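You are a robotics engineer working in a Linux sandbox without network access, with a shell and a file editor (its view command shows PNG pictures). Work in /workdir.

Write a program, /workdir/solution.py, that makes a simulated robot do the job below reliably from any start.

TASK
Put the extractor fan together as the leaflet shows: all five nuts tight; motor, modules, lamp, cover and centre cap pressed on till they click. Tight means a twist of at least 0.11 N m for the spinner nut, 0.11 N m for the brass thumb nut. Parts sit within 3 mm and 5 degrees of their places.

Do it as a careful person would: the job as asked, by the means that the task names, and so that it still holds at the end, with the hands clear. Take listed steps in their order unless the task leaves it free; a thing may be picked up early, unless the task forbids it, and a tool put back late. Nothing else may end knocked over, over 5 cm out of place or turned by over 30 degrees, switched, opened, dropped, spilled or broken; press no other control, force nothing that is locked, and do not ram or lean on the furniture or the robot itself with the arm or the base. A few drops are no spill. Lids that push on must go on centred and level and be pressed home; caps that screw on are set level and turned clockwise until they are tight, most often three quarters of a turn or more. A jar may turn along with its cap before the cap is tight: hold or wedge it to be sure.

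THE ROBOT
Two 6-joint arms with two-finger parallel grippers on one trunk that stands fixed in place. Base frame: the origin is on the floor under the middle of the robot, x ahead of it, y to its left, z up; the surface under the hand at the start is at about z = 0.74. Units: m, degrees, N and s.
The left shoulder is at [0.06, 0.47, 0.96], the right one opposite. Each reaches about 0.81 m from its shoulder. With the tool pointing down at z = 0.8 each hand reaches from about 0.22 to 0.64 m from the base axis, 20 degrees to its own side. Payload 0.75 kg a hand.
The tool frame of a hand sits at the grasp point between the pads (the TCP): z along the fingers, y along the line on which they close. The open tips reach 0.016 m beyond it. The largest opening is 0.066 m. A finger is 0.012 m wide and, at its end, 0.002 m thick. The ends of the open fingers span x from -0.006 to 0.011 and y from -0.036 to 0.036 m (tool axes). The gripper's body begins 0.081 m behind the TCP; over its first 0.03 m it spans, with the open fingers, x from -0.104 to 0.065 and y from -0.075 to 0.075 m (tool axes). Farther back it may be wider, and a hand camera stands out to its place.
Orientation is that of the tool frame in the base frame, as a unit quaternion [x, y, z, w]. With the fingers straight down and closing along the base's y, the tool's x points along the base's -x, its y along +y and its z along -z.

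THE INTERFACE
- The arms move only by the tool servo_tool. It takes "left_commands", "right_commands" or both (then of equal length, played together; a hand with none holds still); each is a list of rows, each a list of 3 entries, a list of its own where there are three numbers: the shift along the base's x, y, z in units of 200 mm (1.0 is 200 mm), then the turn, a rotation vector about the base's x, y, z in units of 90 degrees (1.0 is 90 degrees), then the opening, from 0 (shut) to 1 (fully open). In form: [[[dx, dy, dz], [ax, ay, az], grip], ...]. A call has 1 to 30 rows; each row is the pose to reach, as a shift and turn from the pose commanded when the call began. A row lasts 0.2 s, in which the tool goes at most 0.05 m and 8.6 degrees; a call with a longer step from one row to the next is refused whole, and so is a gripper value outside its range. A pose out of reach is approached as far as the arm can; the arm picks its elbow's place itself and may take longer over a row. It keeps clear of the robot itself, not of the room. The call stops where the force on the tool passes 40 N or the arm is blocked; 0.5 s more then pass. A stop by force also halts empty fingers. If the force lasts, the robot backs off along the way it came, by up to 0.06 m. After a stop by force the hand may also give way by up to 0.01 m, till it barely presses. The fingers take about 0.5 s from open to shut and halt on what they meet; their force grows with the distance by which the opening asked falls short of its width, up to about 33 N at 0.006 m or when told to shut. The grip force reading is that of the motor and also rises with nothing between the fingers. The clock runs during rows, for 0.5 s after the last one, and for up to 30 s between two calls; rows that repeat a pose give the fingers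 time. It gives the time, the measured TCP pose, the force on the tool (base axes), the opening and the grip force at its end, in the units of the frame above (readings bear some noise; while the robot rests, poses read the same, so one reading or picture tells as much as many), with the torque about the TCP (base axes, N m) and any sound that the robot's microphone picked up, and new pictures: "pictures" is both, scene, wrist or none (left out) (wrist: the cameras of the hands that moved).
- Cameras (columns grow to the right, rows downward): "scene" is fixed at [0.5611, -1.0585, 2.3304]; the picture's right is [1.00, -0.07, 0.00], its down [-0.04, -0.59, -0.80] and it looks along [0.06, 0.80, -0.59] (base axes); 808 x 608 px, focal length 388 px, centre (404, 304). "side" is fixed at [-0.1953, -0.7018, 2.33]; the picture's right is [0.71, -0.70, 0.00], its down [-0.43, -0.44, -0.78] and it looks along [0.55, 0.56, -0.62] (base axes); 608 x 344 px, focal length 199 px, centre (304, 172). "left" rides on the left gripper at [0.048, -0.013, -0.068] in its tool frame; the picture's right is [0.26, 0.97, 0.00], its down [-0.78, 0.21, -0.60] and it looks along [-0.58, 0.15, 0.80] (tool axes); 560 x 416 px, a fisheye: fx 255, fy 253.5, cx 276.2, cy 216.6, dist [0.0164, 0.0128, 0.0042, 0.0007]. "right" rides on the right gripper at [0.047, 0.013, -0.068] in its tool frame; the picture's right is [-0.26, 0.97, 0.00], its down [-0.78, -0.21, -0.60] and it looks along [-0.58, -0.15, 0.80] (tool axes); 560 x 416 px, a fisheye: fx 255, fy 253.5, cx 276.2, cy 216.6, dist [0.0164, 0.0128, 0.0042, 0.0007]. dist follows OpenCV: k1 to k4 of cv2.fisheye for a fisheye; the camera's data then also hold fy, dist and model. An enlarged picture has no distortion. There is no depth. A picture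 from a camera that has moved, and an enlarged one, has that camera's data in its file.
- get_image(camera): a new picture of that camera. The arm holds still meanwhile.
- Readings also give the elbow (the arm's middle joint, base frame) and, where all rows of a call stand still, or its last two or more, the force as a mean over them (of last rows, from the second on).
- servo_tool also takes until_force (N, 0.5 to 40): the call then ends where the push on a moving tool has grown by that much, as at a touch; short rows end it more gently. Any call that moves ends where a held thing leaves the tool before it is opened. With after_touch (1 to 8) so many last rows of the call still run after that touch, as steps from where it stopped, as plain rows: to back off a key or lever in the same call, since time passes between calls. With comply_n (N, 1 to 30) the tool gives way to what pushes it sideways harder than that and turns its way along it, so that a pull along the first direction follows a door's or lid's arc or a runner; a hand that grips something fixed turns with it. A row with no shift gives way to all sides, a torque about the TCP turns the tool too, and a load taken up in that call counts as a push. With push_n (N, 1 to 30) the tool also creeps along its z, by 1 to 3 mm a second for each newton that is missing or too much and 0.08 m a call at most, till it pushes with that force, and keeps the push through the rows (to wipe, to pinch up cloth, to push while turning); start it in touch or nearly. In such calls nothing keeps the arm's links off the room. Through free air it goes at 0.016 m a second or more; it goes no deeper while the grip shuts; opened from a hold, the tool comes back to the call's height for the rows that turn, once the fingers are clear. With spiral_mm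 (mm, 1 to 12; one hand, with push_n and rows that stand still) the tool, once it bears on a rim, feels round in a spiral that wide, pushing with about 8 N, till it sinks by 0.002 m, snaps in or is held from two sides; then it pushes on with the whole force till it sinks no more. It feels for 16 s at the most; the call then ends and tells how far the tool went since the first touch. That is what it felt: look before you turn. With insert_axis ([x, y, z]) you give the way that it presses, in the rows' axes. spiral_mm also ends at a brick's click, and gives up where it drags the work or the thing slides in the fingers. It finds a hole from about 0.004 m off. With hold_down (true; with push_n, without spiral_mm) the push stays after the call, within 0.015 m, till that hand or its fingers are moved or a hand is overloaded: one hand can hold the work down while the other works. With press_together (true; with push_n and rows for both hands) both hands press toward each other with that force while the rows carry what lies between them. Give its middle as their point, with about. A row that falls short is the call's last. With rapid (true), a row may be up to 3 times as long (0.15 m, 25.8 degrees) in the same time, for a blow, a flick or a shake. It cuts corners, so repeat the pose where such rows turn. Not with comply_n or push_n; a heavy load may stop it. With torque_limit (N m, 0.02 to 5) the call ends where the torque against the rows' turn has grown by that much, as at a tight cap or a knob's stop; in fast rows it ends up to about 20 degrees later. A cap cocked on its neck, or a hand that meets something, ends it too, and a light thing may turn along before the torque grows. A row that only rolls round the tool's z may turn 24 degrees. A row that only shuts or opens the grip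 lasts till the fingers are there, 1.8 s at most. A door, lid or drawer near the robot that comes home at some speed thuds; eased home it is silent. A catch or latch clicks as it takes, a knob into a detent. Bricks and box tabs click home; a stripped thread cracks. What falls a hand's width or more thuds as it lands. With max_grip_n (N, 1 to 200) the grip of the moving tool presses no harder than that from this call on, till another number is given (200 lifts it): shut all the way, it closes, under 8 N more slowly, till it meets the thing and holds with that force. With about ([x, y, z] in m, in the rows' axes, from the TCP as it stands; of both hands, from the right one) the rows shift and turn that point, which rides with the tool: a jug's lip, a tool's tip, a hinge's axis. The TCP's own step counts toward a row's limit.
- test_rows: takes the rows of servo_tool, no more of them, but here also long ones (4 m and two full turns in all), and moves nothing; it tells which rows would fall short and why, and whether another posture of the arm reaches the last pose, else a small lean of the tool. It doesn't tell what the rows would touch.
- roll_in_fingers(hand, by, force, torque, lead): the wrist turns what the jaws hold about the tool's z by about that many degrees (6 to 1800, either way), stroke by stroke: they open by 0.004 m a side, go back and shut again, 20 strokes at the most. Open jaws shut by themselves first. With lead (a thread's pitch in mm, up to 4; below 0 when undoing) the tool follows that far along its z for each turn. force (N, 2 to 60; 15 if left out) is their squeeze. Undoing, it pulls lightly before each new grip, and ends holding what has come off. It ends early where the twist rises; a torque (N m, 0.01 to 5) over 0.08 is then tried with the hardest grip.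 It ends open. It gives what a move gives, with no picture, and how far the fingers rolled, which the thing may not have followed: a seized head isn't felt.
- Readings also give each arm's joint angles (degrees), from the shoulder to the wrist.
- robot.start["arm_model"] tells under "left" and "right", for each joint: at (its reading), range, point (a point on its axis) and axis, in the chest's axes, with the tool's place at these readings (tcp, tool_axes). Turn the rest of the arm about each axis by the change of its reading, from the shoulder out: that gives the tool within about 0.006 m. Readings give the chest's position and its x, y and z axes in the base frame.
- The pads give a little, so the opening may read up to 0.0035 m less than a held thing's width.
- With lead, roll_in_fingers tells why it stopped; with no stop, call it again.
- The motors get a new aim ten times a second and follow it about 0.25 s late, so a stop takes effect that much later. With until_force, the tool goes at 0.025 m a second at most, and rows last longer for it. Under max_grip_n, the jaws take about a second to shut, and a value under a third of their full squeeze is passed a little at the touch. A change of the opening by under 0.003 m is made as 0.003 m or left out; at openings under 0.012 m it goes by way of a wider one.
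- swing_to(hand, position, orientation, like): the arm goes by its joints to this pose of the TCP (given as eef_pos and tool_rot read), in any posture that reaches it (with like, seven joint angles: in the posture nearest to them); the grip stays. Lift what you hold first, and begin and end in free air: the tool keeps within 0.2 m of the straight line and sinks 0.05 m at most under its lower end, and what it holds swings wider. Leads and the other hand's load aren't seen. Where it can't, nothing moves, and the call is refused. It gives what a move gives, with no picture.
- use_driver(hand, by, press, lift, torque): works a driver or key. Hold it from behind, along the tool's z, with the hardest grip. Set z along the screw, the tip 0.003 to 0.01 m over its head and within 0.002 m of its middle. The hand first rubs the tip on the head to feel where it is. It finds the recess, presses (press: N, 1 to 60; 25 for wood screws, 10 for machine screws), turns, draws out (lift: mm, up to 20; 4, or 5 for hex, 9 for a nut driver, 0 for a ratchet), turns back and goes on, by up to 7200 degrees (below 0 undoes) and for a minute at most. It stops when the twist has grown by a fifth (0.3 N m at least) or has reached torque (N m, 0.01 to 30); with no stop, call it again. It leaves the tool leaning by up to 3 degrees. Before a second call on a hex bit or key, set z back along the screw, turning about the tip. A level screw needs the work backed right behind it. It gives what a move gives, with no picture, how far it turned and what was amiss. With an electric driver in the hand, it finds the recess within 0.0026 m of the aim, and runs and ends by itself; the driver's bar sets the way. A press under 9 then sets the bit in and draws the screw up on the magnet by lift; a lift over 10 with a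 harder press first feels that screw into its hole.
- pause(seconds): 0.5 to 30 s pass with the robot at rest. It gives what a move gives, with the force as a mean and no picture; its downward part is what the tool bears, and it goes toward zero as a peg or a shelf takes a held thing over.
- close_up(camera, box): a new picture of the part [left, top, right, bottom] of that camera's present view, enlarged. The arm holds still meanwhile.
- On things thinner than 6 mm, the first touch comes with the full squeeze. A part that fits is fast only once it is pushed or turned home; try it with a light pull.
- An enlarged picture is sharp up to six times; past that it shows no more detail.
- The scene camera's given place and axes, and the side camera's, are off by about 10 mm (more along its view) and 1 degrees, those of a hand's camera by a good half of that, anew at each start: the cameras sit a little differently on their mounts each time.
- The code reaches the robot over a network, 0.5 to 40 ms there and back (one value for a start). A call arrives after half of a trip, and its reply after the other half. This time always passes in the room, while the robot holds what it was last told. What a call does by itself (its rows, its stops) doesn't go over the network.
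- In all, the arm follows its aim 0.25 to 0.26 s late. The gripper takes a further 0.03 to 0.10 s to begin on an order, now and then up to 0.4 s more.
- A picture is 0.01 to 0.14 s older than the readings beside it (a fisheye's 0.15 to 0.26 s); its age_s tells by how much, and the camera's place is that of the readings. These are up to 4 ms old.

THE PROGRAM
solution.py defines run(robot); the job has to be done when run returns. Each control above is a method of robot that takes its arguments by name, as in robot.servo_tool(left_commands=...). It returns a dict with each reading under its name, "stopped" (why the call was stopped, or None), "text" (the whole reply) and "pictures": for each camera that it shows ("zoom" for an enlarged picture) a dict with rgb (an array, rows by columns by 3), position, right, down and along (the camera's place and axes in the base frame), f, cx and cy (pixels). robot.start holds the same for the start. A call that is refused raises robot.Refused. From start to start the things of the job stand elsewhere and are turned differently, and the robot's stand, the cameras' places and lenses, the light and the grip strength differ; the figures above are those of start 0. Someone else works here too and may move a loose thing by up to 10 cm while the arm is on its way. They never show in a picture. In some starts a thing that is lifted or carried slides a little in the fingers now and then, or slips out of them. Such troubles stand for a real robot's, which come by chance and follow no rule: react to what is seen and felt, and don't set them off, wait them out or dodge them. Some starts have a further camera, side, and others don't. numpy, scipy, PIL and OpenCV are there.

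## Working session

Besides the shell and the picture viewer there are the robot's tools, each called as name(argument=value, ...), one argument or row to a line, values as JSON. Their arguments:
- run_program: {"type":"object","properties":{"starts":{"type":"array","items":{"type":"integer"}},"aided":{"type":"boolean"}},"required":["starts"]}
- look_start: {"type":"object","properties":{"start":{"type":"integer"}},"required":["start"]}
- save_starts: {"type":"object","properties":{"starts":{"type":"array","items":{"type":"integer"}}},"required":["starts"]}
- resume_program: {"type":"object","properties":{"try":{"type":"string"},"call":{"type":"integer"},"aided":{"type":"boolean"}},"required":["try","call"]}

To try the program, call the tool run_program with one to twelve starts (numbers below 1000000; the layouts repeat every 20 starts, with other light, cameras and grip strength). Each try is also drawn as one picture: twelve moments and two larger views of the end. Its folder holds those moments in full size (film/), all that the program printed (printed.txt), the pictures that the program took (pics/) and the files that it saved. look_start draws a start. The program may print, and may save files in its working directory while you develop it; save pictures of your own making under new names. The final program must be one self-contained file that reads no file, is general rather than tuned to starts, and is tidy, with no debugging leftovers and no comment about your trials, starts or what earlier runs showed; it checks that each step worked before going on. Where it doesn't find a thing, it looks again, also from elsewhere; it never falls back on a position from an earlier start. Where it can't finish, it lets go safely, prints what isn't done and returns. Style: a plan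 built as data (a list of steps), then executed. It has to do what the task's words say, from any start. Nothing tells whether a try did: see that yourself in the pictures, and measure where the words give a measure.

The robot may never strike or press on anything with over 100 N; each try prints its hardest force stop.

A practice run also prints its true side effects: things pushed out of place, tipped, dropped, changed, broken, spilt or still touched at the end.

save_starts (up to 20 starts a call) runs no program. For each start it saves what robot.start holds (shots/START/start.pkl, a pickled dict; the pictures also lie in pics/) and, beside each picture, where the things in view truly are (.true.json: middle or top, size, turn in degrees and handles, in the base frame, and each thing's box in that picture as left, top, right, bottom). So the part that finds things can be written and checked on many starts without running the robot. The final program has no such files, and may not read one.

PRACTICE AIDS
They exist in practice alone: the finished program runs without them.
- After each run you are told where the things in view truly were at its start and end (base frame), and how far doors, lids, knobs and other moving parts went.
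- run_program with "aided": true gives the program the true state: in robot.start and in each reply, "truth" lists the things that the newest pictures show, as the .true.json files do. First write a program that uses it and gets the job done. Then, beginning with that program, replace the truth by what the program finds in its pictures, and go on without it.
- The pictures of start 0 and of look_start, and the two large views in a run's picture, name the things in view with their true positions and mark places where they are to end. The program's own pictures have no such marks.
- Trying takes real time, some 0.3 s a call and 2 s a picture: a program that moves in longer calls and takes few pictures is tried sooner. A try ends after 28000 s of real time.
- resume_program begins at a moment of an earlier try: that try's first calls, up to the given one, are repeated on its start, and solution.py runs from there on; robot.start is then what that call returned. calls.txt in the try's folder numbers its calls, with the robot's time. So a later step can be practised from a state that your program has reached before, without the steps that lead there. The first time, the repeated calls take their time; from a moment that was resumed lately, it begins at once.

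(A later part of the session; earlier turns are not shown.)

```bash
cd /workdir; s=38; grep "dragged\|==\|part " runs/053_start$s/log.txt | cut -c1-200;  awk '/== 15/,0' runs/053_start$s/log.txt | grep -v "centre\|settle" | cut -c1-170 | head -190
```

```text
   2    2 == 0 calibrate the left arm (real 1 s, cpu 1)
  22   38 == 1 find the leaflet (real 59 s, cpu 6)
  25   45 == 2 find the left board (real 71 s, cpu 6)
  27   48 == 3 calibrate the right arm (real 77 s, cpu 6)
  47   85 == 4 find the right board (real 143 s, cpu 11)
  49   89 == 5 find the parts (real 150 s, cpu 12)
  78  180   part motor [573.5 237.8 739.1] L15 h3
  78  180   part impeller [432.3 226.7 745. ] L11 h-7
  78  180   part spinner nut [303.  502.  747.9] L0 h-0
  78  180   part lamp [ 501.5 -403.7  739.2] L0 h-0
  78  180   part humidity sensor [ 380.  -294.9  750.1] L0 h56
  78  180   part timer [ 410.6 -169.9  749.1] L0 h160
  78  180   part terminal cover [ 530.5 -276.9  749.9] L0 h125
  78  180   part grille [512.9 437.3 749.2] L0 h79
  78  180   part thumb nut [371.7 444.2 748.2] L0 h-0
  78  180   part thumb nut [ 426.7 -265.7  748. ] L0 h0
  78  180   part thumb nut [341.2 271.5 747.6] L0 h0
  78  180   part thumb nut [655.8 294.8 787.9] L0 h-0
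  78  180   part centre cap [ 381.6 -395.9  748.3] L0 h-0
  78  180 == 6 bring the housing within reach (real 391 s, cpu 70)
  91  212   dragged left [446.4  36.9 740. ] L0 h160 -> [341.4   6.9 740. ] L0 h-90 got [345.   10.7 739.9] L0 h-83 hold [ 18.5 -17.7  63. ] pitch 0
  91  212 == 7 press the motor in (real 430 s, cpu 73)
 137  279 == 8 put the impeller on (real 510 s, cpu 82)
 168  314 == 9 tighten the spinner nut (real 560 s, cpu 84)
 256  441 == 10 press the lamp in (real 804 s, cpu 87)
 287  480 == 11 press the humidity sensor in (real 867 s, cpu 89)
 317  514 == 12 press the timer in (real 916 s, cpu 90)
 343  544 == 13 press the cover on (real 964 s, cpu 92)
 364  579 == 14 put the grille on (real 1019 s, cpu 93)
 390  613 == 15 tighten thumb nut 1 (real 1079 s, cpu 95)
 480  745 == 16 tighten thumb nut 2 (real 1393 s, cpu 100)
 564  865 == 17 tighten thumb nut 3 (real 1631 s, cpu 106)
 599  945   part thumb nut [662.7 292.9 815.3] L80 h-81
 657 1066   part thumb nut [675.8 300.6 788.5] L90 h-72
 686 1135   part thumb nut [373.2 126.3 815.8] L0 h0
 711 1177   part thumb nut [369.4 122.  815.7] L0 h0
 390  613 == 15 tighten thumb nut 1 (real 1079 s, cpu 95)
 390  613   hold left pitch 0 lean 0 w 20.0  0.1s
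 392  618   loose thumb nut 0.68 (other way 0.38) [371.1 443.9 748.3] L0 h-0 moved [-0.6 -0.3  0.1]
 392  618   hold left pitch 0 lean 0 w 20.0  0.1s
 397  624   grab miss [ 0.1  0.7 -0.4] w 18.5
 399  628   housing 0.58 [ 0.8  1.5 -0. ] [-0.   0.   0.4]
 399  628   held 0.74 [ 0.1 -0.  20.2] L0.4 slid [-0.2 -0.  -0.2] [-0.   0.4  0. ] w 18.5
 409  638    descend [ 0.4  0.3 -4.3] F 12.3/11.0 n 7
 409  638   inserted [-0.5 -0.2  4.3] L0 h0
 411  644    roll None 160 [-0.5  0.7  3.3] F 6.4 M -0.14 w 18.0
 415  649   housing 0.55 [-0.2  0.9  0. ] [-0.  -0.   0.8]
 420  657    roll None 160 [-2.  -0.4  2.2] F 10.7 M -0.03 w 18.2
 424  662   housing 0.57 [-5.8  7.2 -0. ] [ 0.  -0.   5.2]
 429  671    roll None 159 [-2.6 -0.9  0.7] F 9.3 M 0.06 w 18.2
 433  676   housing 0.60 [ 1.3 -4.1 -0. ] [-0.  -0.  -2.2]
 438  684    roll None 159 [-0.9  0.6  0.9] F 8.3 M -0.05 w 18.2
 442  690   housing 0.57 [-0.4  0.7  0.1] [-0.   0.   0.4]
 448  699    roll None 159 [-4.1 -1.8 -0.4] F 9.7 M 0.06 w 18.2
 452  704   housing 0.60 [-2.1  0.1 -0. ] [ 0.  -0.   0.8]
 456  714    roll None 160 [-1.1 -0.2 -0.7] F 6.2 M -0.12 w 18.5
 460  720   housing 0.58 [ 0.1 -0.5  0. ] [-0.   0.   0.3]
 465  728    > servo_tool  stopped in row 12 (left hand): the torque grew by the amount asked; the commanded pose is now the measured one
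 466  729    roll the torque grew 81 [-2.3  0.8 -1. ] F 0.3 M 0.05 w 18.2
 471  735   housing 0.56 [ 0.6 -1.5 -0.1] [ 0.  -0.  -0.6]
 476  742    > servo_tool  stopped in row 5 (left hand): the torque grew by the amount asked; the commanded pose is now the measured one
 477  742    roll the torque grew -132 [-3.7  1.3 -1.2] F 0.4 M 0.05 w 18.2
 480  745   housing 0.55 [ 3.7 -5.7 -0. ] [ 0.   0.  -3.3]
 480  745   seated 0.70 [-1.3  0.1  0.6] L0 h-0
 480  745 ## done: tighten thumb nut 1
 480  745 == 16 tighten thumb nut 2 (real 1393 s, cpu 100)
 480  745   hold left pitch 0 lean 0 w 20.0  0.1s
 482  748   loose thumb nut 0.65 (other way 0.36) [341.  270.8 749.1] L0 h-0 moved [-0.2 -0.7  1.4]
 482  748   hold left pitch 0 lean 0 w 20.0  0.1s
 488  756   grab miss [-0.7  0.7  0.4] w 18.0
 490  758   housing 0.61 [-0.1 -0.7 -0.1] [-0.   0.  -0.9]
 490  758   held 0.67 [ 0.3  0.  19.6] L0.3 slid [-0.  0. -0.] [0.2 0.2 0. ] w 18.0
 501  769    descend [-0.  -0.3 -4.8] F 10.9/9.5 n 5
 501  769   inserted [0.1 0.3 4.8] L0 h0
 503  774    roll None 159 [-1.1 -0.   3.6] F 6.9 M -0.05 w 18.0
 507  779   housing 0.61 [4.3 7.7 0. ] [ 0. -0.  5.]
 510  786    roll None 159 [-1.6 -0.6  2.4] F 6.2 M -0.07 w 18.0
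 514  791   housing 0.60 [ 0.4  1.1 -0. ] [ 0.  -0.   0.9]
 517  797    roll None 159 [-1.9 -0.6  1.6] F 8.3 M -0.1 w 18.0
 521  802   housing 0.60 [-2.8 -3.1  0.1] [-0.   0.  -1.4]
 524  810    roll None 159 [-1.6 -0.1  0.1] F 5.9 M -0.08 w 18.0
 528  815   housing 0.59 [ 0.1  1.6 -0. ] [-0.  -0.   1.4]
 532  822    roll None 160 [-1.7 -0.2 -0.4] F 4.5 M -0.06 w 18.0
 536  828   housing 0.58 [-0.5 -0.1 -0. ] [ 0.  -0.  -0.5]
 539  834    roll None 159 [-2.  -0.9 -1.4] F 5.8 M 0.06 w 18.0
 543  839   housing 0.59 [-4.1 -5.1  0.1] [-0.   0.  -2.9]
 546  846    > servo_tool  stopped in row 14 (left hand): the torque grew by the amount asked; the commanded pose is now the measured one
 547  847    roll the torque grew 111 [-3.5  2.9 -3. ] F -0.1 M 0.02 w 17.0
 552  853   housing 0.57 [ 2.8  4.5 -0. ] [ 0.  -0.   4.2]
 560  862    > servo_tool  stopped in row 3 (left hand): the torque grew by the amount asked; the commanded pose is now the measured one
 561  863    roll the torque grew -146 [-3.6  0.4  1. ] F -5.9 M 0.07 w 18.5
 564  865   housing 0.64 [-4.1 -6.   0.1] [ 0.   0.1 -4.2]
 564  865   seated 0.67 [-0.8 -0.2  0.3] L1 h-0
 564  865 ## done: tighten thumb nut 2
 564  865 == 17 tighten thumb nut 3 (real 1631 s, cpu 106)
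 564  865   hold left pitch 28 lean 28 w 20.0 relay [347.1 280.  749.3] L0 h90 2.4s
 566  873   loose thumb nut 0.43 (other way 0.28) [650.3 293.6 789.9] L3 h-0 moved [-5.6 -1.5  2. ]
 566  873   hold left pitch 20 lean 20 w 20.0 relay [427.1 160.  740.3] L0 h-90 3.4s
 573  884 ## thumb nut: the left hand missed its hold; trying again
 575  887   hold left pitch 20 lean 20 w 20.0 relay [347.1 180.  740.3] L0 h-168 2.3s
 577  895   loose thumb nut 0.29 (other way 0.27) [653.3 279.  744.7] L1 h0 moved [  3.1 -14.2 -45.2]
 579  899   scores thumb 0.00
 581  902   scores thumb 0.42
 583  907   scores thumb 0.42
 585  911   scores thumb 0.42
 587  917   scores thumb 0.42
 589  922   scores thumb 0.42
 591  926   scores thumb 0.42
 593  933   scores thumb 0.42
 595  938   scores thumb 0.42
 597  942   scores thumb 0.42
 599  945   scores thumb 0.42
 599  945   part thumb nut [662.7 292.9 815.3] L80 h-81
 601  948   loose thumb nut 0.39 (other way 0.28) [651.6 293.2 788.9] L8 h13 moved [ -5.9   0.7 -21.6]
 601  948   hold left pitch 20 lean 27 w 20.0 relay [287.1 180.  740.3] L0 h156 2.7s
 603  958   loose thumb nut 0.36 (other way 0.34) [657.5 297.  794. ] L14 h-60 moved [5.3 3.7 5. ]
 603  958   hold left pitch 0 lean 14 w 20.0  0.0s
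 605  960   loose thumb nut 0.31 (other way 0.30) [658.6 296.4 786.3] L88 h-87 moved [ -3.7  -0.2 -13.2]
 605  960   hold left pitch 44 lean 49 w 20.0 relay [447.1 120.  740.3] L0 h18 1.6s
 607  965   loose thumb nut 0.37 (other way 0.36) [667.  294.8 790.7] L101 h95 moved [ 8.6 -1.9  3. ]
 607  965   hold left pitch 44 lean 57 w 20.0 relay [447.1 120.  740.3] L0 h-0 0.6s
 613  975 ## thumb nut: the left hand missed its hold; trying again
 617  979   loose thumb nut 0.39 (other way 0.39) [661.6 295.7 802.8] L88 h96 moved [-5.5  0.8 13.4]
 617  979   hold left pitch 36 lean 56 w 20.0 relay [367.1 200.  740.3] L0 h108 1.5s
 620  988   loose thumb nut 0.38 (other way 0.30) [660.  293.  787.4] L72 h-77 moved [ -1.2  -3.4 -13.8]
 620  988   hold left pitch 20 lean 57 w 20.0 relay [287.1 180.  740.3] L0 h-24 2.3s
 622  993   loose thumb nut 0.43 (other way 0.31) [661.3 293.  785.9] L73 h-77 moved [ 1.3  0.  -1.5]
 622  993   hold left pitch 20 lean 57 w 20.0 relay [347.1 180.  740.3] L0 h-24 2.5s
 629 1004 ## thumb nut: the left hand missed its hold; trying again
 633 1010   loose thumb nut 0.30 (other way 0.30) [664.9 293.  786.6] L60 h-79 moved [4.1 0.4 2. ]
 635 1014   scores thumb 0.00
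 637 1019   scores thumb 0.40
 639 1023   scores thumb 0.40
 641 1028   scores thumb 0.40
 643 1033   scores thumb 0.42
 645 1038   scores thumb 0.42
 647 1042   scores thumb 0.42
 649 1046   scores thumb 0.42
 651 1051   scores thumb 0.42
 653 1056   scores thumb 0.42
 655 1060   scores thumb 0.42
 657 1066   scores thumb 0.42
 657 1066   part thumb nut [675.8 300.6 788.5] L90 h-72
 659 1070   loose thumb nut 0.35 (other way 0.26) [663.2 293.2 799.3] L89 h-80 moved [-12.8  -6.6  10.9]
 659 1070   hold left pitch 36 lean 54 w 20.0 relay [347.1 280.  749.3] L0 h-120 1.5s
 661 1076   loose thumb nut 0.38 (other way 0.37) [659.6 293.2 788.7] L73 h-74 moved [-3.2 -0.5 -9. ]
 661 1076   hold left pitch 20 lean 54 w 20.0 relay [427.1 160.  740.3] L0 h-18 2.1s
 663 1080   loose thumb nut 0.43 (other way 0.32) [660.7 292.2 786.7] L68 h-77 moved [ 1.1 -0.7 -1.6]
 663 1080   hold left pitch 44 lean 29 w 20.0 relay [387.1 280.  749.3] L0 h102 2.3s
 666 1091   loose thumb nut 0.30 (other way 0.25) [669.9 298.2 791.9] L62 h-91 moved [9.3 7.4 5.8]
 668 1094   scores thumb 0.00
 670 1098   scores thumb 0.39
 672 1101   scores thumb 0.39
 674 1105   scores thumb 0.39
 676 1110   scores thumb 0.39
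 678 1114   scores thumb 0.39
 680 1119   scores thumb 0.39
 682 1125   scores thumb 0.42
 684 1130   scores thumb 0.42
 686 1135   scores thumb 0.50
 686 1135   part thumb nut [373.2 126.3 815.8] L0 h0
 686 1135   hold left pitch 0 lean 0 w 20.0  0.1s
 688 1139   loose thumb nut 0.45 (other way 0.31) [374.2 121.  811.7] L4 h-0 moved [ 1.  -4.9 -4.2]
 688 1139   hold left pitch 0 lean 0 w 20.0  0.1s
 693 1146   grab miss [ 0.   0.1 -0.1] w 18.0
 694 1148    > servo_tool  stopped in row 5 (left hand): the held thing left the tool; the commanded pose is now the measured one
 695 1148 ## thumb nut: the left hand stopped: stopped in row 5 (left hand): the held thing left the tool; the commanded pose is now the measured one; trying again
 699 1153   scores thumb 0.00
 701 1158   scores thumb 0.51
 703 1162   scores thumb 0.51
 705 1166   scores thumb 0.51
 707 1169   scores thumb 0.51
 709 1173   scores thumb 0.51
 711 1177   scores thumb 0.51
 711 1177   part thumb nut [369.4 122.  815.7] L0 h0
 711 1177   hold left pitch 0 lean 0 w 20.0  0.1s
 713 1181   loose thumb nut 0.55 (other way 0.41) [371.7 122.6 810.6] L0 h-0 moved [ 2.3  0.6 -5.1]
 713 1181   hold left pitch 0 lean 0 w 20.0  0.1s
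 720 1190   grab miss [-0.7 -0.5  0.1] w 18.7
 721 1195    > servo_tool  stopped in row 21 (left hand): the held thing left the tool; the commanded pose is now the measured one
 722 1195 ## thumb nut: the left hand stopped: stopped in row 21 (left hand): the held thing left the tool; the commanded pose is now the measured one; trying again
 727 1206   housing 0.11 [ 3.4 -1.6 -0.1] [-0.  -0.1 -6.6]
 727 1206   search housing 0.63 [283.5 -95.  744.4] L2 h-84
 729 1216   housing 0.33 [-1.4 -0.9 -4.4] [-0.   2.  -0.2]
 729 1216 ## thumb nut: the housing is not where it was; trying again
 733 1222   housing 0.34 [-4.3  1.9 -4.2] [0.  2.  1.6]
 733 1222   search housing 0.59 [282.9 -95.  744.7] L2 h-85
 735 1232   housing 0.32 [-2.7 -0.5 -4.6] [ 0.1  2.2 -0.3]
 735 1232 ## thumb nut: the housing is not where it was; trying again
 739 1238   housing 0.36 [-4.3  0.9 -4.5] [ 0.1  2.1 -1.1]
 739 1238   search housing 0.60 [282.9 -95.1 744.6] L2 h-85
 741 1248   housing 0.33 [-1.4 -0.3 -4.6] [0.1 2.2 0.1]
 741 1248 ## thumb nut: the housing is not where it was; trying again
 741 1248 ABORT
 741 1248 END real 2187
```

```bash
cd /workdir; for s in 25 26 33; do echo "--- $s"; awk '/== 13/,/== 14/' runs/053_start$s/log.txt | cut -c1-170 | grep -v "hold \|settle"; done;  awk '/== 8/,/== 9/' runs/053_start25/log.txt | cut -c1-270 | grep -v "hold "; grep -B3 -A8 "no hand" runs/053_start25/log.txt | cut -c1-170;  grep "part thumb" runs/053_start25/log.txt
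```

```text
--- 25
 338  516 == 13 press the cover on (real 919 s, cpu 65)
 340  520   loose terminal cover 0.70 (other way 0.00) [ 418.7 -456.   749.4] L0 h5 moved [-5.7  0.3  7.3]
 342  522   loose terminal cover 0.76 (other way 0.00) [ 418.5 -456.3  749.5] L1 h5 moved [-0.1 -0.2  0.1]
 347  528   grab miss [-1.2  0.3 -0.3] w 41.3
 349  533   housing 0.48 [-0.2  0.1 -0. ] [ 0. -0. -0.]
 349  533   held 0.70 [ 0.2  0.4 36.6] L0.8 slid [-0.3  0.1  0.3] [-0.8 -0.3  0.2] w 41.3
 356  541    descend [-1.2 -1.6 -8.3] F 13.4/11.0 n 4
 357  557    spiral ['the right tool went since the first touch: [0.0004, -0.0042, -0.0042]']
 358  558   inserted [0.8 2.3 4.2] L2 h-0
 374  573   press False F 32.5 moved [ 0.2 -0.2 -0.9]
 378  576   housing 0.38 [ 0.9 -0.4  0. ] [-0.  -0.  -0.4]
 378  576 ## terminal cover: the housing is not where it was; trying again
 382  583   housing 0.53 [ 1.1 -0.7  0.1] [-0.  -0.  -0.5]
 384  585   housing 0.51 [-0.2  0.4 -0.1] [ 0.   0.  -0.1]
 384  585   seated 0.59 [0.3 1.5 4. ] L4 h-0
 389  592    descend [ 0.7  0.1 -5.6] F 12.7/10.7 n 3
 400  602   press False F 36.2 moved [-0.  -0.2  0. ]
 402  604   housing 0.45 [ 0.2 -0.1  0. ] [ 0.  -0.   0.1]
 402  604   seated 0.60 [0.4 1.4 4. ] L4 h-0
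 407  610    descend [-0.6  0.3 -5.2] F 13.9/11.9 n 3
 417  619   press False F 34.5 moved [ 0.  -0.3  0. ]
 419  621   housing 0.46 [ 0.1 -0.2 -0. ] [-0.   0.  -0.1]
 419  621   seated 0.57 [0.4 1.3 4.2] L4 h0
 425  628    descend [-0.7 -0.7 -5.4] F 13.8/12.3 n 4
 434  637    > servo_tool  stopped in row 2 (right hand): the force on the tool passed its limit at 42 N (the readings are from after the stop); the commanded pose is now
 435  638 ## terminal cover: the right hand stopped: stopped in row 2 (right hand): the force on the tool passed its limit at 42 N (the readings are from after the stop);
 439  643   housing 0.54 [ 0.  -0.1  0. ] [-0.  -0.   0.1]
 441  644   housing 0.53 [-0.1  0.  -0. ] [0. 0. 0.]
 441  644   seated 0.64 [-0.   0.2  1.2] L0 h1
 449  653    descend [-1.1  0.8 -1.1] F 13.0/11.4 n 6
 452  656    > servo_tool snap 
 452  656   press True F 20.9 moved [-0.5 -0.5 -1.1]
 453  658 ## done: press the cover on
 453  658 == 14 put the grille on (real 1150 s, cpu 71)
--- 26
 343  525 == 13 press the cover on (real 888 s, cpu 59)
 345  528   loose terminal cover 0.80 (other way 0.00) [ 517.6 -350.8  749.4] L1 h137 moved [-0.9 -0.4  0.4]
 352  536   grab miss [-0.4 -0.2  0.9] w 41.0
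 354  540   housing 0.46 [-0.3 -0.1 -0. ] [ 0.  -0.   0.2]
 354  540   held 0.67 [ 1.5  0.1 35.6] L0.4 slid [ 0.  -0.   0.5] [-0.3  0.3 -0.2] w 41.0
 361  548    descend [-1.9 -0.7 -7.7] F 12.7/10.7 n 3
 362  564    spiral ['the right tool went since the first touch: [0.0003, -0.002, -0.0041]']
 363  565   inserted [-0.9 -2.5  3.9] L2 h0
 379  580    > servo_tool  stopped in row 2 (right hand): the force on the tool passed its limit at 40 N (the readings are from after the stop); the commanded pose is now
 380  581 ## terminal cover: the right hand stopped: stopped in row 2 (right hand): the force on the tool passed its limit at 40 N (the readings are from after the stop);
 383  584   housing 0.50 [ 0.6 -0.7  0. ] [-0.  -0.  -1.4]
 383  584   held 0.71 [ 3.8 -0.6 34.8] L6.1 slid [ 0.5 -0.2 -0.8] [ 1.6  5.7 -0. ] w 41.4
 393  595    descend [-1.2 -0.2 -7.7] F 11.1/11.0 n 4
 394  598    > servo_tool  stopped in row 3 (right hand): it sank and bears again, or is held from two sides; the commanded pose is now the measured one
 394  598    spiral ['the right tool went since the first touch: [0.0003, 0.0006, -0.0066]', 'stopped in row 3 (right hand): it sank and bears again, or is held from two 
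 395  599   inserted [ 0.8 -1.8  1.4] L1 h1
 406  609    > servo_tool snap 
 406  609   press True F 18.2 moved [-0.1 -1.2 -1.8]
 409  612 ## done: press the cover on
 409  612 == 14 put the grille on (real 1053 s, cpu 62)
--- 33
 332  503 == 13 press the cover on (real 873 s, cpu 60)
 334  508   loose terminal cover 0.74 (other way 0.00) [ 576.5 -334.3  748.4] L1 h55 moved [-0.2  0.3  0.3]
 338  513   grab miss [ 0.9 -0.3 -0.3] w 41.3
 340  517   housing 0.45 [ 0.7 -0.8 -0. ] [ 0.  -0.  -1.1]
 340  517   held 0.71 [ 1.1  0.1 36.7] L0.3 slid [0.9 0.1 0.4] [0.1 0.2 0.1] w 41.3
 353  530    descend [ 0.4 -0.3 -8.2] F 11.4/10.6 n 3
 354  547    spiral ['the right tool went since the first touch: [-0.002, 0.0001, -0.0047]']
 355  548   inserted [0.7 2.5 3.5] L1 h1
 371  563   press False F 32.0 moved [-0.  -0.5 -1.6]
 375  567   housing 0.52 [-0.2  0.8 -0. ] [-0.   0.   1.2]
 375  567   seated 0.32 [0.1 1.  3.5] L2 h0
 377  571   housing 0.59 [-0.1  0.5  0.1] [ 0.  -0.  -0.2]
 379  572   housing 0.53 [ 0.4 -0.9 -0.1] [-0.  0.  0.]
 379  572   seated 0.55 [-0.2  1.7  3.4] L5 h-0
 384  581    descend [ 0.1 -0.3 -5.6] F 11.7/11.1 n 3
 394  590   press False F 35.2 moved [-0.1 -0.2 -0.4]
 396  592   housing 0.47 [-0.4  0.3  0. ] [ 0. -0.  0.]
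 396  592   seated 0.52 [-0.4  2.1  4.1] L4 h-0
 401  599    descend [-0.2  0.6 -5.2] F 12.8/11.3 n 3
 412  609   press False F 34.4 moved [-0.3 -0.2 -0.4]
 414  611   housing 0.48 [-0.  -0.1 -0. ] [-0.  0.  0.]
 414  611   seated 0.51 [-0.1  1.9  3.7] L4 h0
 419  617    descend [-0.4  0.6 -5.6] F 12.0/11.5 n 3
 430  627    > servo_tool  stopped in row 2 (right hand): the force on the tool passed its limit at 40 N (the readings are from after the stop); the commanded pose is now
 431  628 ## terminal cover: the right hand stopped: stopped in row 2 (right hand): the force on the tool passed its limit at 40 N (the readings are from after the stop);
 435  634   housing 0.59 [0.1 0.7 0.1] [ 0. -0.  0.]
 437  635   housing 0.54 [ 0.  -0.2 -0.1] [-0.  0.  0.]
 437  635   seated 0.60 [-0.2 -0.   1.3] L0 h1
 445  644    descend [-0.7 -1.5 -1.1] F 11.8/10.4 n 6
 449  648    > servo_tool snap 
 449  648   press True F 16.9 moved [-0.2 -0.7 -1. ]
 450  650 ## done: press the cover on
 450  650 == 14 put the grille on (real 1118 s, cpu 65)
 126  238 == 8 put the impeller on (real 446 s, cpu 54)
 128  242   loose impeller 0.65 (other way 0.00) [338.8 322.3 748.9] L0 h49 moved [-0.6  0.1  0.7]
 131  246    settle True [-0.4 -0.3 -0.6] F 5.0 n 2
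 132  248   grab miss [-0.6 -0.2 -0.4] w 32.7
 134  252   housing 0.64 [-0.   0.2 -0. ] [0. 0. 0.]
 134  252   held 0.63 [ 1.4 -0.  31.2] L0.6 slid [-0.4  0.1  0.3] [0.5 0.3 0.4] w 32.7
 138  256    settle True [-0.5 -0.2 -1.3] F 2.7 n 3
 144  261    descend [-0.2  0.8 -4.7] F 14.4/10.6 n 6
 144  261    descend [ -0.2   0.8 -28.7] F 14.4/10.6 n 0
 144  261   inserted [-0.1 -0.8 28.7] L0 h-0
 144  261 ## impeller: the impeller did not go in; trying again
 147  264   housing 0.63 [-0.1 -0.  -0. ] [-0. -0.  0.]
 147  264   held 0.61 [ 1.4 -0.1 31.2] L0.7 slid [ 0. -0. -0.] [0.  0.  0.1] w 32.7
 151  268    settle True [-0.3  0.4 -1.4] F 3.6 n 3
 159  276    descend [-0.   0.5  4.5] F 5.1/9.6 n 8
 165  281    descend [0.2 0.  0.4] F 10.4/9.6 n 6
 165  281   inserted [-0.1  0.1 -0.4] L1 h0
 168  283   housing 0.60 [-0.2 -0.   0.3] [-0.   0.1  0.1]
 168  283   seated 0.68 [-0.1  0.2 -0.3] L0 h0
 168  283 ## done: put the impeller on
 168  283 == 9 tighten the spinner nut (real 509 s, cpu 56)
 574  834   seated 0.68 [-1.1 -0.   0.4] L0 h0
 574  834 ## done: tighten thumb nut 1
 574  834 == 16 tighten thumb nut 2 (real 1505 s, cpu 80)
 574  834 ## thumb nut: no hand can take the thumb nut; trying again
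 578  842   scores thumb 0.45
 580  846   scores thumb 0.53
 582  851   scores thumb 0.54
 584  855   scores thumb 0.54
 586  859   scores thumb 0.56
 586  859   part thumb nut [412.9 174.5 741.2] L7 h116
 586  859 ## thumb nut: no hand can take the thumb nut; trying again
 588  864   scores thumb 0.45
 590  868   scores thumb 0.45
 592  872   scores thumb 0.45
 594  878   scores thumb 0.45
 596  882   scores thumb 0.45
 598  885   scores thumb 0.46
 600  889   scores thumb 0.46
 602  894   scores thumb 0.46
  74  160   part thumb nut [328.4 441.3 748.2] L0 h0
  74  160   part thumb nut [ 525.2 -299.3  748.5] L0 h0
  74  160   part thumb nut [421.7 172.6 741.3] L0 h0
  74  160   part thumb nut [ 424.1 -214.4  748.2] L0 h0
 586  859   part thumb nut [412.9 174.5 741.2] L7 h116
 606  900   part thumb nut [419.2 179.  742.6] L14 h-40
```

```bash
cd /workdir; grep -h "press True\|press False" runs/05[23]_start*/log.txt | awk '{print $4,$6}' | sort | awk '{a[$1]=a[$1]" "$2} END{for(k in a) print k,a[k]}'; for r in runs/05[23]_start*; do echo -n "$r: "; awk '/== 13/,/== 14/' $r/log.txt | grep "press \(True\|False\)\|inserted\|snap" | cut -c10-70 | tr '\n' '|'; echo; done
```

```text
True  10.5 11.1 11.4 11.6 11.7 11.8 11.9 12.2 12.6 12.7 12.9 13.0 13.2 13.2 13.3 13.3 13.4 13.6 13.7 13.7 13.7 13.8 14.0 14.1 14.2 14.3 14.4 14.5 14.6 14.6 14.9 15.1 15.2 15.3 15.4 15.5 15.8 16.0 16.0 16.1 16.5 16.6 16.7 16.9 17.0 17.0 17.0 17.0 17.1 17.1 17.2 17.3 17.3 17.3 17.4 17.4 17.5 17.5 17.5 17.9 17.9 18.0 18.1 18.1 18.2 18.3 18.3 18.3 18.4 18.4 18.5 18.5 18.6 19.1 19.3 19.4 19.6 20.0 20.0 20.1 20.3 20.6 20.6 20.9 21.3 21.3 21.3 23.0 23.1 7.1 8.6 9.2
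False  32.0 32.5 34.4 34.5 35.2 36.2
runs/052_start20:    inserted [0.4 0.1 1.2] L0 h-0|    > servo_tool snap |   press True F 18.4 moved [-0.5 -0.6 -1.3]|
runs/052_start22:    inserted [ 0.1 -0.4  1.8] L0 h0|    > servo_tool snap |   press True F 20.3 moved [ 0.  -0.6 -1.3]|
runs/052_start24:    inserted [-1.   1.5  1.8] L0 h-0|    > servo_tool snap |   press True F 19.1 moved [-0.2 -1.  -1. ]|
runs/052_start28:    inserted [-1.9  0.2  0.1] L1 h0|    > servo_tool snap |   press True F 13.7 moved [-0.5 -0.6 -1.8]|
runs/052_start30: 
runs/052_start31:    inserted [-0.5  0.7  1.1] L0 h0|    > servo_tool snap |   press True F 19.4 moved [-0.6 -0.3 -1.3]|
runs/052_start34:    inserted [-1.2  0.4  1. ] L0 h0|    > servo_tool snap |   press True F 16.6 moved [-0.4 -0.7 -1.1]|
runs/052_start35: 
runs/053_start21:    inserted [ 0.5 -0.5  1.3] L0 h-0|    > servo_tool snap |   press True F 15.2 moved [-0.1 -0.3 -1. ]|
runs/053_start23:    inserted [ 0.2 -0.2  1.3] L0 h0|    > servo_tool snap |   press True F 18.1 moved [-0.5 -0.5 -1.3]|
runs/053_start25:    inserted [0.8 2.3 4.2] L2 h-0|   press False F 32.5 moved [ 0.2 -0.2 -0.9]|   press False F 36.2 moved [-0.  -0.2  0. ]|   press False F 34.5 moved [ 0.  -0.3  0. ]|    > servo_tool snap |   press True F 20.9 moved [-0.5 -0.5 -1.1]|
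runs/053_start26:    inserted [-0.9 -2.5  3.9] L2 h0|   inserted [ 0.8 -1.8  1.4] L1 h1|    > servo_tool snap |   press True F 18.2 moved [-0.1 -1.2 -1.8]|
runs/053_start27:    inserted [-0.7 -0.2  1.3] L0 h-0|    > servo_tool snap |   press True F 16.7 moved [-0.2 -0.5 -1.1]|
runs/053_start29:    inserted [ 4.  -2.7  1.3] L3 h-1|    > servo_tool snap |   press True F 21.3 moved [-0.4 -0.2 -2. ]|
runs/053_start32:    inserted [-0.6 -0.3  1.5] L0 h0|    > servo_tool snap |   press True F 20.1 moved [ 0.1 -0.6 -1. ]|
runs/053_start33:    inserted [0.7 2.5 3.5] L1 h1|   press False F 32.0 moved [-0.  -0.5 -1.6]|   press False F 35.2 moved [-0.1 -0.2 -0.4]|   press False F 34.4 moved [-0.3 -0.2 -0.4]|    > servo_tool snap |   press True F 16.9 moved [-0.2 -0.7 -1. ]|
runs/053_start36: 
runs/053_start37: 
runs/053_start38:     > servo_tool snap stopped in row 3 (right hand): it sank |    spiral ['the right tool went since the first touch: [-0.0|   inserted [ 0.1  0.6 -1.5] L1 h-0|
runs/053_start39:    inserted [-3.6  2.3  1.6] L1 h-0|    > servo_tool snap |   press True F 17.9 moved [-0.2 -0.2 -1.7]|
```

```bash
cd /workdir; for r in runs/05[23]_start*; do echo "$r: "; awk '/== 13/,/== 14/' $r/log.txt | grep "held\|housing\|settle\|descend\|spiral \|inserted" | awk '/inserted/{print;exit} {print}' | tail -6 | cut -c10-110 | tr -s ' ' | tr '\n' '|' | sed 's/the right tool went since the first touch//'; echo; done
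```

```text
runs/052_start20: 
 settle True [ 0.1 -0.2 -0.6] F 5.5 n 3| housing 0.48 [-0.3 0.2 -0. ] [ 0. -0. 0.1]| held 0.70 [ 0.9 0. 38.1] L0.1 slid [-0.2 0. 1.6] [-0.1 0.1 0.1] w 41.4| settle True [-0.2 -0.1 -0.1] F 2.7 n 4| descend [ 0.1 -0.3 -1.2] F 12.2/10.3 n 8| inserted [0.4 0.1 1.2] L0 h-0|
runs/052_start22: 
 settle True [ 0.7 -0.4 -1. ] F 4.2 n 3| housing 0.68 [0. 0.7 0. ] [-0. -0. 0.1]| held 0.69 [ 1.9 1.3 36.7] L2.8 slid [ 1. 0.6 -0.2] [-2.2 1.7 -0.2] w 41.7| settle True [ 0.3 0.2 -2.4] F 3.3 n 4| descend [ 0.1 -0.4 -1.8] F 10.0/9.5 n 6| inserted [ 0.1 -0.4 1.8] L0 h0|
runs/052_start24: 
 settle True [-0.1 -0.5 -0.3] F 3.8 n 3| housing 0.57 [0.6 0.8 0. ] [ 0. -0. 0.5]| held 0.72 [-5.1 -0.2 40.1] L19.6 slid [ 0.2 -0.2 5.6] [ 0.2 0.4 -0.1] w 41.4| settle True [ 0.4 -0.1 0.3] F 3.9 n 5| descend [-1.1 -1.3 -1.8] F 11.1/11.0 n 7| inserted [-1. 1.5 1.8] L0 h-0|
runs/052_start28: 
 settle True [ 1. 0.2 -0.9] F 5.8 n 3| housing 0.56 [ 0.4 0.2 -0.1] [ 0. 0. -0.2]| held 0.71 [-0.8 0.4 34. ] L2.2 slid [-0.9 -0.3 -2.8] [-2.2 -0.2 -0. ] w 42.3| settle False [ 0.2 1.4 -0.4] F -0.3 n 9| descend [-1.1 -1.5 -0.1] F 11.0/9.5 n 13| inserted [-1.9 0.2 0.1] L1 h0|
runs/052_start30: 

runs/052_start31: 
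 settle True [ 0.9 0.4 -1. ] F 7.0 n 2| housing 0.51 [ 0. -0.1 0. ] [-0. -0. -0.3]| held 0.69 [ 7.3 0.5 39. ] L10.0 slid [0.2 0.3 0.7] [-0.5 -0. -0.1] w 41.6| settle True [ 0.6 0.4 -1.8] F 4.7 n 2| descend [-0.7 -0.6 -1.1] F 12.0/10.1 n 7| inserted [-0.5 0.7 1.1] L0 h0|
runs/052_start34: 
 settle True [ 0. -0.3 2.6] F 2.6 n 3| housing 0.49 [ 0.8 0.8 -0. ] [-0. 0. -0.]| held 0.65 [ 6.4 0.2 32.9] L9.9 slid [-0.1 0.1 -0. ] [-0.2 -0.1 0.1] w 41.2| settle True [-0.2 0.3 -0.5] F 2.0 n 3| descend [-0.5 -1.1 -1. ] F 11.8/9.5 n 7| inserted [-1.2 0.4 1. ] L0 h0|
runs/052_start35: 

runs/053_start21: 
 settle True [ 1. -0.6 -0.8] F 3.6 n 3| housing 0.65 [-0.2 -0. -0. ] [ 0. -0. 0.1]| held 0.74 [ 2.2 -0. 36.7] L0.2 slid [ 0.3 0. -0. ] [ 0.2 -0. 0.1] w 41.2| settle True [-0.1 -0.5 -1.3] F 3.8 n 4| descend [-0.5 -0.5 -1.3] F 13.4/10.5 n 7| inserted [ 0.5 -0.5 1.3] L0 h-0|
runs/053_start23: 
 settle True [-0.5 0. -0.8] F 4.5 n 5| housing 0.45 [-0.8 -0.1 -0. ] [0. 0. 0.6]| held 0.57 [ 6.9 0.1 36.4] L10.0 slid [0.1 0. 0.1] [-0.2 -0. -0.6] w 41.3| settle True [0.1 0.6 0.1] F 3.7 n 4| descend [-0.2 -0.2 -1.3] F 10.8/10.1 n 5| inserted [ 0.2 -0.2 1.3] L0 h0|
runs/053_start25: 
 housing 0.48 [-0.2 0.1 -0. ] [ 0. -0. -0.]| held 0.70 [ 0.2 0.4 36.6] L0.8 slid [-0.3 0.1 0.3] [-0.8 -0.3 0.2] w 41.3| settle True [-0.4 -0.5 -2.4] F 3.7 n 2| descend [-1.2 -1.6 -8.3] F 13.4/11.0 n 4| spiral [': [0.0004, -0.0042, -0.0042]']| inserted [0.8 2.3 4.2] L2 h-0|
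runs/053_start26: 
 housing 0.46 [-0.3 -0.1 -0. ] [ 0. -0. 0.2]| held 0.67 [ 1.5 0.1 35.6] L0.4 slid [ 0. -0. 0.5] [-0.3 0.3 -0.2] w 41.0| settle True [-0. 0.5 -1.5] F 4.0 n 3| descend [-1.9 -0.7 -7.7] F 12.7/10.7 n 3| spiral [': [0.0003, -0.002, -0.0041]']| inserted [-0.9 -2.5 3.9] L2 h0|
runs/053_start27: 
 settle True [-0.5 0.3 -0.7] F 3.6 n 3| housing 0.54 [ 0.2 -0.2 -0. ] [0. 0. 0.1]| held 0.68 [ 6.7 -0. 36.3] L10.1 slid [-0.1 -0. 0.3] [0. 0.1 0.4] w 41.4| settle True [ 0.5 0.1 -1.5] F 4.2 n 3| descend [ 0. -0.7 -1.3] F 12.7/10.9 n 7| inserted [-0.7 -0.2 1.3] L0 h-0|
runs/053_start29: 
 held 0.68 [ 6. 0.7 34.8] L9.8 slid [ 0.5 0.4 -0.4] [-0.9 -0.3 0.1] w 41.3| settle True [ 0.3 -0.5 -0.4] F 4.2 n 7| descend [-0. -0.6 -8.4] F 13.0/11.2 n 3| > servo_tool stopped in row 3 (right hand): it sank and bears again, or is held from two sides; | spiral [': [-0.0022, -0.0062, -0.0073]', 'stopped in row| inserted [ 4. -2.7 1.3] L3 h-1|
runs/053_start32: 
 settle True [ 1. 0.3 -0.8] F 4.9 n 2| housing 0.68 [-0.4 0.1 0. ] [ 0. -0. 0.2]| held 0.73 [ 0.6 0. 36.8] L0.2 slid [-0.1 0.1 0.1] [ 0.1 -0.2 0.1] w 41.3| settle True [-0.7 -0.2 -0.2] F 2.8 n 6| descend [-0.1 -0.6 -1.5] F 10.1/10.0 n 5| inserted [-0.6 -0.3 1.5] L0 h0|
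runs/053_start33: 
 housing 0.45 [ 0.7 -0.8 -0. ] [ 0. -0. -1.1]| held 0.71 [ 1.1 0.1 36.7] L0.3 slid [0.9 0.1 0.4] [0.1 0.2 0.1] w 41.3| settle False [-0.8 0.2 0.1] F 5.2 n 9| descend [ 0.4 -0.3 -8.2] F 11.4/10.6 n 3| spiral [': [-0.002, 0.0001, -0.0047]']| inserted [0.7 2.5 3.5] L1 h1|
runs/053_start36: 

runs/053_start37: 
 settle True [0.1 0.7 0.1] F 4.6 n 3| descend [ 0.6 0.2 -0.7] F 13.3/9.7 n 3| settle True [ 0.7 -0.2 -0.4] F 4.7 n 3| descend [ 0.1 -0.8 -0.8] F 16.9/10.0 n 4| settle True [ 0.2 -0.4 -0.9] F 4.9 n 2| descend [-0. 0.2 -1. ] F 13.5/9.8 n 3|
runs/053_start38: 
 held 0.55 [ 0.4 -0.5 36.7] L0.9 slid [ 0.1 -0.3 -0.3] [ 0.7 0.6 -0.1] w 41.5| settle True [-0.1 -0.1 -0.1] F 7.6 n 6| descend [-0.2 -0.2 -8.3] F 11.0/10.4 n 2| > servo_tool snap stopped in row 3 (right hand): it sank and bears again, or is held from two sid| spiral [': [-0.0012, 0.0, -0.0098]', 'heard: snap', 'sto| inserted [ 0.1 0.6 -1.5] L1 h-0|
runs/053_start39: 
 held 0.72 [ 0.7 -0.2 36.7] L0.5 slid [-0.1 -0. -0.1] [ 0.5 0.1 -0.1] w 41.2| settle True [ 0.4 -0.2 -0.5] F 4.0 n 3| descend [-0.1 -0.7 -8.2] F 13.0/10.2 n 3| > servo_tool stopped in row 3 (right hand): it sank and bears again, or is held from two sides; | spiral [': [-0.002, -0.0055, -0.0069]', 'stopped in row | inserted [-3.6 2.3 1.6] L1 h-0|
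```

```bash
cd /workdir; rm -f pics/a.png; python3 dev/v.py 3 520 1 runs/053_start25/ov_0349_held.jpg runs/053_start26/ov_0354_held.jpg runs/053_start33/ov_0340_held.jpg runs/053_start25/ov_0384_seated.jpg runs/053_start33/ov_0379_seated.jpg runs/053_start33/ov_0437_seated.jpg; cat dev/v.py
```

```text
"""v.py cols size crop file... : sheet of saved views"""
import sys,pickle,cv2,numpy as np
cols,size,crop=int(sys.argv[1]),int(sys.argv[2]),float(sys.argv[3]); ims=[]
for f in sys.argv[4:]:
    im=cv2.imdecode(pickle.load(open(f,'rb'))['png'],1)[...,::-1] if f.endswith('pkl') else cv2.imread(f)
    h=im.shape[0]; a=int(h*(1-crop)/2); im=cv2.resize(im[a:h-a,a:h-a],(size,size),interpolation=cv2.INTER_CUBIC)
    if im.mean()<90: im=np.clip(255*(im/255.)**.65,0,255).astype(np.uint8)
    cv2.putText(im,f.split('/')[-2][:3]+f.split('start')[-1][:-4]+' %d'%h,(3,14),0,.45,(255,0,255)); ims.append(im)
ims+=[0*ims[0]]*(-len(ims)%cols)
cv2.imwrite('/workdir/pics/a.png',np.vstack([np.hstack(ims[i:i+cols]) for i in range(0,len(ims),cols)]))
```

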